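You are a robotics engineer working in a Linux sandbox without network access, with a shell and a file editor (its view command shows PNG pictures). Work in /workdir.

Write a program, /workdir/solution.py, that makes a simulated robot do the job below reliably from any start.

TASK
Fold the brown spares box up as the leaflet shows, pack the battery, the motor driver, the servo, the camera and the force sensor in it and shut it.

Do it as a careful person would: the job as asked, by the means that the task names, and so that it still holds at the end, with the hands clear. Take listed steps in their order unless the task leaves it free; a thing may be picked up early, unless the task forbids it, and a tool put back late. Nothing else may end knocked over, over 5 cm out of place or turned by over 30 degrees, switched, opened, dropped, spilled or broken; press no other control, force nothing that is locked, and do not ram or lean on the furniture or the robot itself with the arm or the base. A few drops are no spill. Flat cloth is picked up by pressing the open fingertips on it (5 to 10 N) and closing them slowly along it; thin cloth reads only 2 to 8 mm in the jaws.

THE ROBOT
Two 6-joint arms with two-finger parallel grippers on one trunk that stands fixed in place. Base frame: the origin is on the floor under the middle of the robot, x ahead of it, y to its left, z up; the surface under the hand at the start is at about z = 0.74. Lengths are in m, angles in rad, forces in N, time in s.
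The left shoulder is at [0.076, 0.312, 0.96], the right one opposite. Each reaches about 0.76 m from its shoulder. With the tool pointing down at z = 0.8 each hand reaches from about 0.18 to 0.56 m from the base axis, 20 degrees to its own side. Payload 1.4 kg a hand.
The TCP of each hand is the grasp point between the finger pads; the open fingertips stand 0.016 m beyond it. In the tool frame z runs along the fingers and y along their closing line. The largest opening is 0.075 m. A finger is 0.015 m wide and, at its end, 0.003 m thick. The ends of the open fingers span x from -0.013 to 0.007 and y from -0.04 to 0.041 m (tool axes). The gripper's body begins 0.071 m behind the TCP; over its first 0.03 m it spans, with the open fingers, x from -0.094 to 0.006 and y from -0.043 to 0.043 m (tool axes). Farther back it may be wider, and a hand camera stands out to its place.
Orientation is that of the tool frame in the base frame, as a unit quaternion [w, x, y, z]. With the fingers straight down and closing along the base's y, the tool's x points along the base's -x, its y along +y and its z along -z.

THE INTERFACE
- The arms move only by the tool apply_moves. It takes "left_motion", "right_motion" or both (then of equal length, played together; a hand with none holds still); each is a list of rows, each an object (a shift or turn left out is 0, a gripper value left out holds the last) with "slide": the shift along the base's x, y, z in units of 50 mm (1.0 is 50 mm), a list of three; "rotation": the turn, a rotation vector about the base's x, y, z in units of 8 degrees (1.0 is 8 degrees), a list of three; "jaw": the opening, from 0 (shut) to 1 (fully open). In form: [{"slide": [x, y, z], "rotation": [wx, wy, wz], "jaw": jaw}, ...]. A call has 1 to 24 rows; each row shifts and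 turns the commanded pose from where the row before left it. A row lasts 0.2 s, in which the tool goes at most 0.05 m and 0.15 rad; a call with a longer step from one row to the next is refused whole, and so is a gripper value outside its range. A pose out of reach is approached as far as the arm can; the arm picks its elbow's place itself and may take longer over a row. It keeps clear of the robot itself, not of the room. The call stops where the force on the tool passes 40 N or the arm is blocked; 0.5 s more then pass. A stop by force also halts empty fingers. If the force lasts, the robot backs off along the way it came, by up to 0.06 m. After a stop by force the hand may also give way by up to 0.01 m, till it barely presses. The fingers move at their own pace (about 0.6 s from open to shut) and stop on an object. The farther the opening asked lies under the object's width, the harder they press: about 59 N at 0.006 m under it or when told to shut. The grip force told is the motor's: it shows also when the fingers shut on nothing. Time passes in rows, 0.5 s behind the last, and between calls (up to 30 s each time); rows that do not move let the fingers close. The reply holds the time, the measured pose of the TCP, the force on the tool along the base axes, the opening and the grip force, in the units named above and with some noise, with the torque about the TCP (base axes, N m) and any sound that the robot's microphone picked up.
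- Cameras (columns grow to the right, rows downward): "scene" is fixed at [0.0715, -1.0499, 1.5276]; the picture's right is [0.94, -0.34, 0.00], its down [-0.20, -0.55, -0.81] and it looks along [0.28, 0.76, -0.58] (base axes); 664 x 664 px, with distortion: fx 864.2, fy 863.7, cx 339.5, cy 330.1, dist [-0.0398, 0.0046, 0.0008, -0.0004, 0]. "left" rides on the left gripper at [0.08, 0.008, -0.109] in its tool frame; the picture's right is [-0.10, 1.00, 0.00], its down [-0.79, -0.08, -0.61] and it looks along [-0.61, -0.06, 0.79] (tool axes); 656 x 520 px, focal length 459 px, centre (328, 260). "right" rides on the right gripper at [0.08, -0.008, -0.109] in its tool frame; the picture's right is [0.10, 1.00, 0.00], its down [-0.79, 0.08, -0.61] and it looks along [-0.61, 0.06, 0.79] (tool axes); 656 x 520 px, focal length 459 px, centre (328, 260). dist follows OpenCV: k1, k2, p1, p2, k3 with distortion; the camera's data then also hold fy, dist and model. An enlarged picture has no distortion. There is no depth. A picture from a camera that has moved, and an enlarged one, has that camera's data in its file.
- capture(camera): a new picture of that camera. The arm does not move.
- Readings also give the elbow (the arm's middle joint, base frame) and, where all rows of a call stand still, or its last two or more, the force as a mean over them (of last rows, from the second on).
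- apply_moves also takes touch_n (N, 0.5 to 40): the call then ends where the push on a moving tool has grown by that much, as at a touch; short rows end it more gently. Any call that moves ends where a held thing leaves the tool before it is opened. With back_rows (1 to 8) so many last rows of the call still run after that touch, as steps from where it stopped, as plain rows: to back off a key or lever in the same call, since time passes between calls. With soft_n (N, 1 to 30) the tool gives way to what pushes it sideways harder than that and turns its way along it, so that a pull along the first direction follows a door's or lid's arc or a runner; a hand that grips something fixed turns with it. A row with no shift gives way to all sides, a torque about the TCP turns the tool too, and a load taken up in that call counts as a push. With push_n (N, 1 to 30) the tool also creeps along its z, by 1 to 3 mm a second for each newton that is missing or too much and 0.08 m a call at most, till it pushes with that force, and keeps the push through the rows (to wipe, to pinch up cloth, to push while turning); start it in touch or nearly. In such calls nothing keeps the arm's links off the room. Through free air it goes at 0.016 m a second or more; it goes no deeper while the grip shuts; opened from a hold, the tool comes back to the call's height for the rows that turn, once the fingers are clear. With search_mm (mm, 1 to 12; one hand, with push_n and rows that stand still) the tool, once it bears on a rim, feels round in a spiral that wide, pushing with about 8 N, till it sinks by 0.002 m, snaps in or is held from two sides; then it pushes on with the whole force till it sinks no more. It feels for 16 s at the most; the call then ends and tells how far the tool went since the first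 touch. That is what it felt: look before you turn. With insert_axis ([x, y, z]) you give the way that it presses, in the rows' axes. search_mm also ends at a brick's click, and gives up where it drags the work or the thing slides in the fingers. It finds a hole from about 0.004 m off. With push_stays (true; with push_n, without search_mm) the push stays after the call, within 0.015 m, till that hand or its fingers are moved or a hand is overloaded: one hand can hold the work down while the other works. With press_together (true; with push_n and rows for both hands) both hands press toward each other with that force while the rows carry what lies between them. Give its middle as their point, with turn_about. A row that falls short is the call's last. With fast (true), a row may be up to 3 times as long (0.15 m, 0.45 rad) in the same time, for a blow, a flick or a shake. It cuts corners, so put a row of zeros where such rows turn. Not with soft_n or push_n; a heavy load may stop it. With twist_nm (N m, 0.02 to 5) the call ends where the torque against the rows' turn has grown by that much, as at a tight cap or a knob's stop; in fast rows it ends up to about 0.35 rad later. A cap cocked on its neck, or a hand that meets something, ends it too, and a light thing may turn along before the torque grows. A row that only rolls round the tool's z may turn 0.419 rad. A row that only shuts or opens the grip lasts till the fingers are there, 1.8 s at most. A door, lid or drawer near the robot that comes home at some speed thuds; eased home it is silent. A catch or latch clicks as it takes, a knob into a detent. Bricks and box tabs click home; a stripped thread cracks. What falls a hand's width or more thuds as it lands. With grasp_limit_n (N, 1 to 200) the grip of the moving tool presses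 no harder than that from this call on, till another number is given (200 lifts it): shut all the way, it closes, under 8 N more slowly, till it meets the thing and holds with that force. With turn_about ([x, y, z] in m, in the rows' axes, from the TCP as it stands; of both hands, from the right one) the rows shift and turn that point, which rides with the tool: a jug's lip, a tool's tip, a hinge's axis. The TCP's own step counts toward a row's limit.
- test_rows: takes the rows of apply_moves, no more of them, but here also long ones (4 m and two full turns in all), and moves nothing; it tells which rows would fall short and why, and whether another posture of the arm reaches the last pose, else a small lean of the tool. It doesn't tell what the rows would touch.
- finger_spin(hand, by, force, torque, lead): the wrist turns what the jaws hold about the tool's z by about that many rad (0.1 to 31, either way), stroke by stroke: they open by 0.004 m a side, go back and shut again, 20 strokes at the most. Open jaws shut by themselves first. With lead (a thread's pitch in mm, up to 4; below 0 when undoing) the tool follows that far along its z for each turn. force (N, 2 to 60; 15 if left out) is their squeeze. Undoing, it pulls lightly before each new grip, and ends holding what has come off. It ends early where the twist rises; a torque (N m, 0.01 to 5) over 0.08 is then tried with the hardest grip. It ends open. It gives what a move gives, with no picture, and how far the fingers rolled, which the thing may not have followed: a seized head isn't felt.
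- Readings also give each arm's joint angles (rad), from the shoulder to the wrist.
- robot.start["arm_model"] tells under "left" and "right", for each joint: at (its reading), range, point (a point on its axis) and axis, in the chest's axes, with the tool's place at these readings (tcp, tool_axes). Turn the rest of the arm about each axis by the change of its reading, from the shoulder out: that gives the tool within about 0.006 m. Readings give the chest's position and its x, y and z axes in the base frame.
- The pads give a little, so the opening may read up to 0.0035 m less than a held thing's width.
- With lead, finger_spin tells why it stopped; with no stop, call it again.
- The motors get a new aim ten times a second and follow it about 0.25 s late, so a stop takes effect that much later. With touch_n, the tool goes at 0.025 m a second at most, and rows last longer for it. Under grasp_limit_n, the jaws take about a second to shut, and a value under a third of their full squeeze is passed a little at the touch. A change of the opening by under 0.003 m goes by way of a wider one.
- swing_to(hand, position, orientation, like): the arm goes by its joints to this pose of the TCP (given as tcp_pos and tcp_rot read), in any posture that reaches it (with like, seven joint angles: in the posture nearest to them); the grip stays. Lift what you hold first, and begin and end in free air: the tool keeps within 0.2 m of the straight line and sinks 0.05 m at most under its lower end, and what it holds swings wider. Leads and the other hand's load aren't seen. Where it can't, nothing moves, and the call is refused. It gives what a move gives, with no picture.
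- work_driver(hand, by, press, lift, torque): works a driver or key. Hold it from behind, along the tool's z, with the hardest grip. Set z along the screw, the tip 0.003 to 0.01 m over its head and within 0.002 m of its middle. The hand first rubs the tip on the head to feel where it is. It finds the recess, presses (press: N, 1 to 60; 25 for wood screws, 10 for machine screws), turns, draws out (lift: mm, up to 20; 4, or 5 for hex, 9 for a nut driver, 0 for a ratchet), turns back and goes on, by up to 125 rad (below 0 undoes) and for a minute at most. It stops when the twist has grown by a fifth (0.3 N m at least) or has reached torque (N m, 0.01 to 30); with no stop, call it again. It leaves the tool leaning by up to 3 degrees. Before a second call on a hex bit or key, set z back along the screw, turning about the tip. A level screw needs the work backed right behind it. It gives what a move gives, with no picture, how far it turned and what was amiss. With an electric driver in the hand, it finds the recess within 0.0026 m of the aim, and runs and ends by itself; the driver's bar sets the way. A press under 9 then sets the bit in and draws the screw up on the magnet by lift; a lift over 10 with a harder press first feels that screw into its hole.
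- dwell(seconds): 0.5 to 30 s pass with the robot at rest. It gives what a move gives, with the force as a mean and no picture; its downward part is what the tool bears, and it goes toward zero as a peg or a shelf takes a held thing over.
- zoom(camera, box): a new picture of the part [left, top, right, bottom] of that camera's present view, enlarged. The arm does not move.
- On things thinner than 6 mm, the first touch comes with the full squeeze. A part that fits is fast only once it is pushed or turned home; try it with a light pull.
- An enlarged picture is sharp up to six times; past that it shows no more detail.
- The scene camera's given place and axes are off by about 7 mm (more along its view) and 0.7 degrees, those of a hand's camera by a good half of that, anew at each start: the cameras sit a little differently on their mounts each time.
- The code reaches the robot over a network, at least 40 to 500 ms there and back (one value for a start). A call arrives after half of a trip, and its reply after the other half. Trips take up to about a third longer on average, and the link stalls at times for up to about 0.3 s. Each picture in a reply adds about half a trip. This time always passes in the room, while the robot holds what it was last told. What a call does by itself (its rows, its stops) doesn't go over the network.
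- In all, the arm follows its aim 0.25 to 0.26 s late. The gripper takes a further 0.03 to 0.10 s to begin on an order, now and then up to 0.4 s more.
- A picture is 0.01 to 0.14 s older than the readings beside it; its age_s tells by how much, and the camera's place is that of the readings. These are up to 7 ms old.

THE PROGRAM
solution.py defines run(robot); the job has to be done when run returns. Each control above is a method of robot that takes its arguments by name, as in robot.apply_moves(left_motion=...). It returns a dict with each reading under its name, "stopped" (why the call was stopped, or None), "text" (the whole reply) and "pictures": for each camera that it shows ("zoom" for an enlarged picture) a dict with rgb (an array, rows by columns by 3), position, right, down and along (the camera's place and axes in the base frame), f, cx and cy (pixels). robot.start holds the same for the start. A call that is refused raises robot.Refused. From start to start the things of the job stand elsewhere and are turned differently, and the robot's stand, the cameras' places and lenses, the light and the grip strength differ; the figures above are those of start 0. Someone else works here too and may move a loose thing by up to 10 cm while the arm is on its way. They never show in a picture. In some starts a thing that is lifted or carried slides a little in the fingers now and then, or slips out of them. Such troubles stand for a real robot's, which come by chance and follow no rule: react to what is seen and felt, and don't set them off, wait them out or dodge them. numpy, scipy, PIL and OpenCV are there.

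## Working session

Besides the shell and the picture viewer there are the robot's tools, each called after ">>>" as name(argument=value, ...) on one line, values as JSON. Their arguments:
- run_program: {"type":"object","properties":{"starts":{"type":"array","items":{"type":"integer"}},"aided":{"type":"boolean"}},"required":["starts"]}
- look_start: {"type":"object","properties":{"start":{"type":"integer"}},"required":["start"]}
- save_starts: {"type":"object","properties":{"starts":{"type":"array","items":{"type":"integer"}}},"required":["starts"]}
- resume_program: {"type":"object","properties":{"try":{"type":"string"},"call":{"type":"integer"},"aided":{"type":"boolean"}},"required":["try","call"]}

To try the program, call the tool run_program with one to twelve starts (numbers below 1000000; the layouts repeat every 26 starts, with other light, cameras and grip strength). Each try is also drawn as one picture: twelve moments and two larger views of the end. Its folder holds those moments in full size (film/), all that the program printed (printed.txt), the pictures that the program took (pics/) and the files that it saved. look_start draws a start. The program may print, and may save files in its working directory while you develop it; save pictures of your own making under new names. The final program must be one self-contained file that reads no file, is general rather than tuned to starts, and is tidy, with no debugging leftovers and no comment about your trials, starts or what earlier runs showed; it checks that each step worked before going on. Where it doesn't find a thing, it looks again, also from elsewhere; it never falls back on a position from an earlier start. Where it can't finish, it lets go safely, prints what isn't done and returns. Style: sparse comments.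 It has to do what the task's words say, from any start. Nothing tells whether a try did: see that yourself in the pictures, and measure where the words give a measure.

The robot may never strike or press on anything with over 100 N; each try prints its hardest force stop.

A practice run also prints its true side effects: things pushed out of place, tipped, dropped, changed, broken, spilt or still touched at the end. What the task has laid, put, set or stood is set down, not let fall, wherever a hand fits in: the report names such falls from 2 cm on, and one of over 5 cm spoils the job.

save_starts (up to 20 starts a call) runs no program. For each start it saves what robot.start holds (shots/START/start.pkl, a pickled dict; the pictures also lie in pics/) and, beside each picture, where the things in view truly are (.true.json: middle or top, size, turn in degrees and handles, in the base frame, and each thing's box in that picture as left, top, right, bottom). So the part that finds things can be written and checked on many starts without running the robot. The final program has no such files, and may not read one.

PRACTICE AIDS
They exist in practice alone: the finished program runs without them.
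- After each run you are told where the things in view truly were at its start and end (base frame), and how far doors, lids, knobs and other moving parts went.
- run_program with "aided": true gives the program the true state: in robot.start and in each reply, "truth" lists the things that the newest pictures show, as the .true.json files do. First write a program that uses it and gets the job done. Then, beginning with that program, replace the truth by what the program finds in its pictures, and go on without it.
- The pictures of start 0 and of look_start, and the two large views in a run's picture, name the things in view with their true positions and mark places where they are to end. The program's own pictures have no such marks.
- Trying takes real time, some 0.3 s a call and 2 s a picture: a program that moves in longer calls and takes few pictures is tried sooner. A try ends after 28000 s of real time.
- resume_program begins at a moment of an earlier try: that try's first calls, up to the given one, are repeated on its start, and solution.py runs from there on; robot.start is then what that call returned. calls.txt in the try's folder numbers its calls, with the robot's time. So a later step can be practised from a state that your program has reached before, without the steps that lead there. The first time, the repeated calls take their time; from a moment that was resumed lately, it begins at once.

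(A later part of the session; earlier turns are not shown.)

View /workdir/v/last.png

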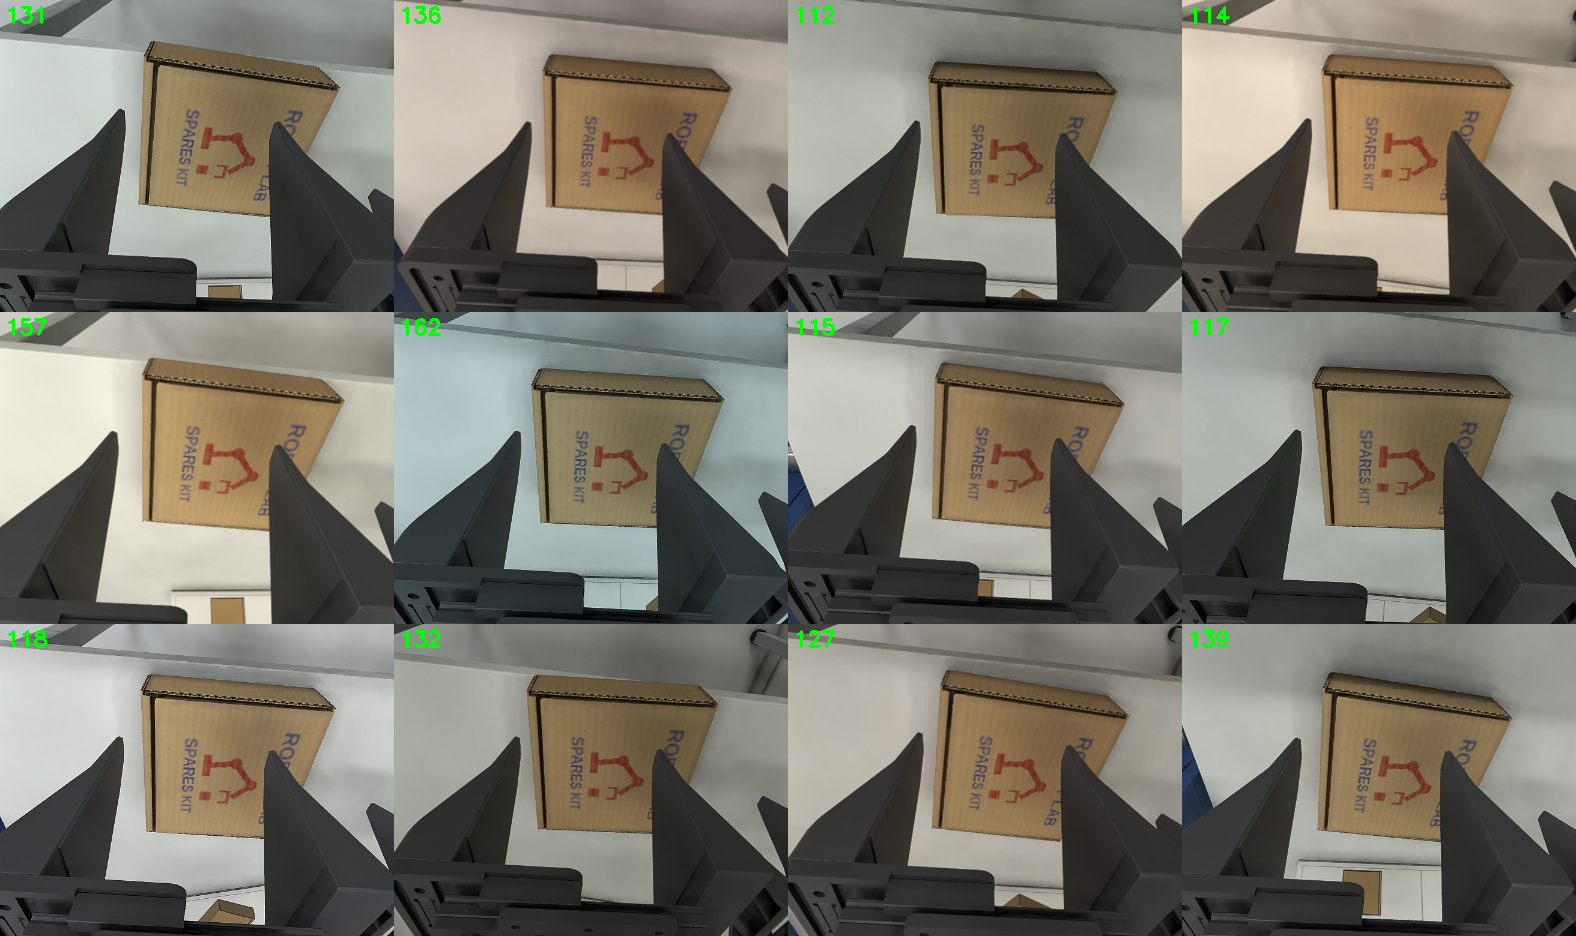

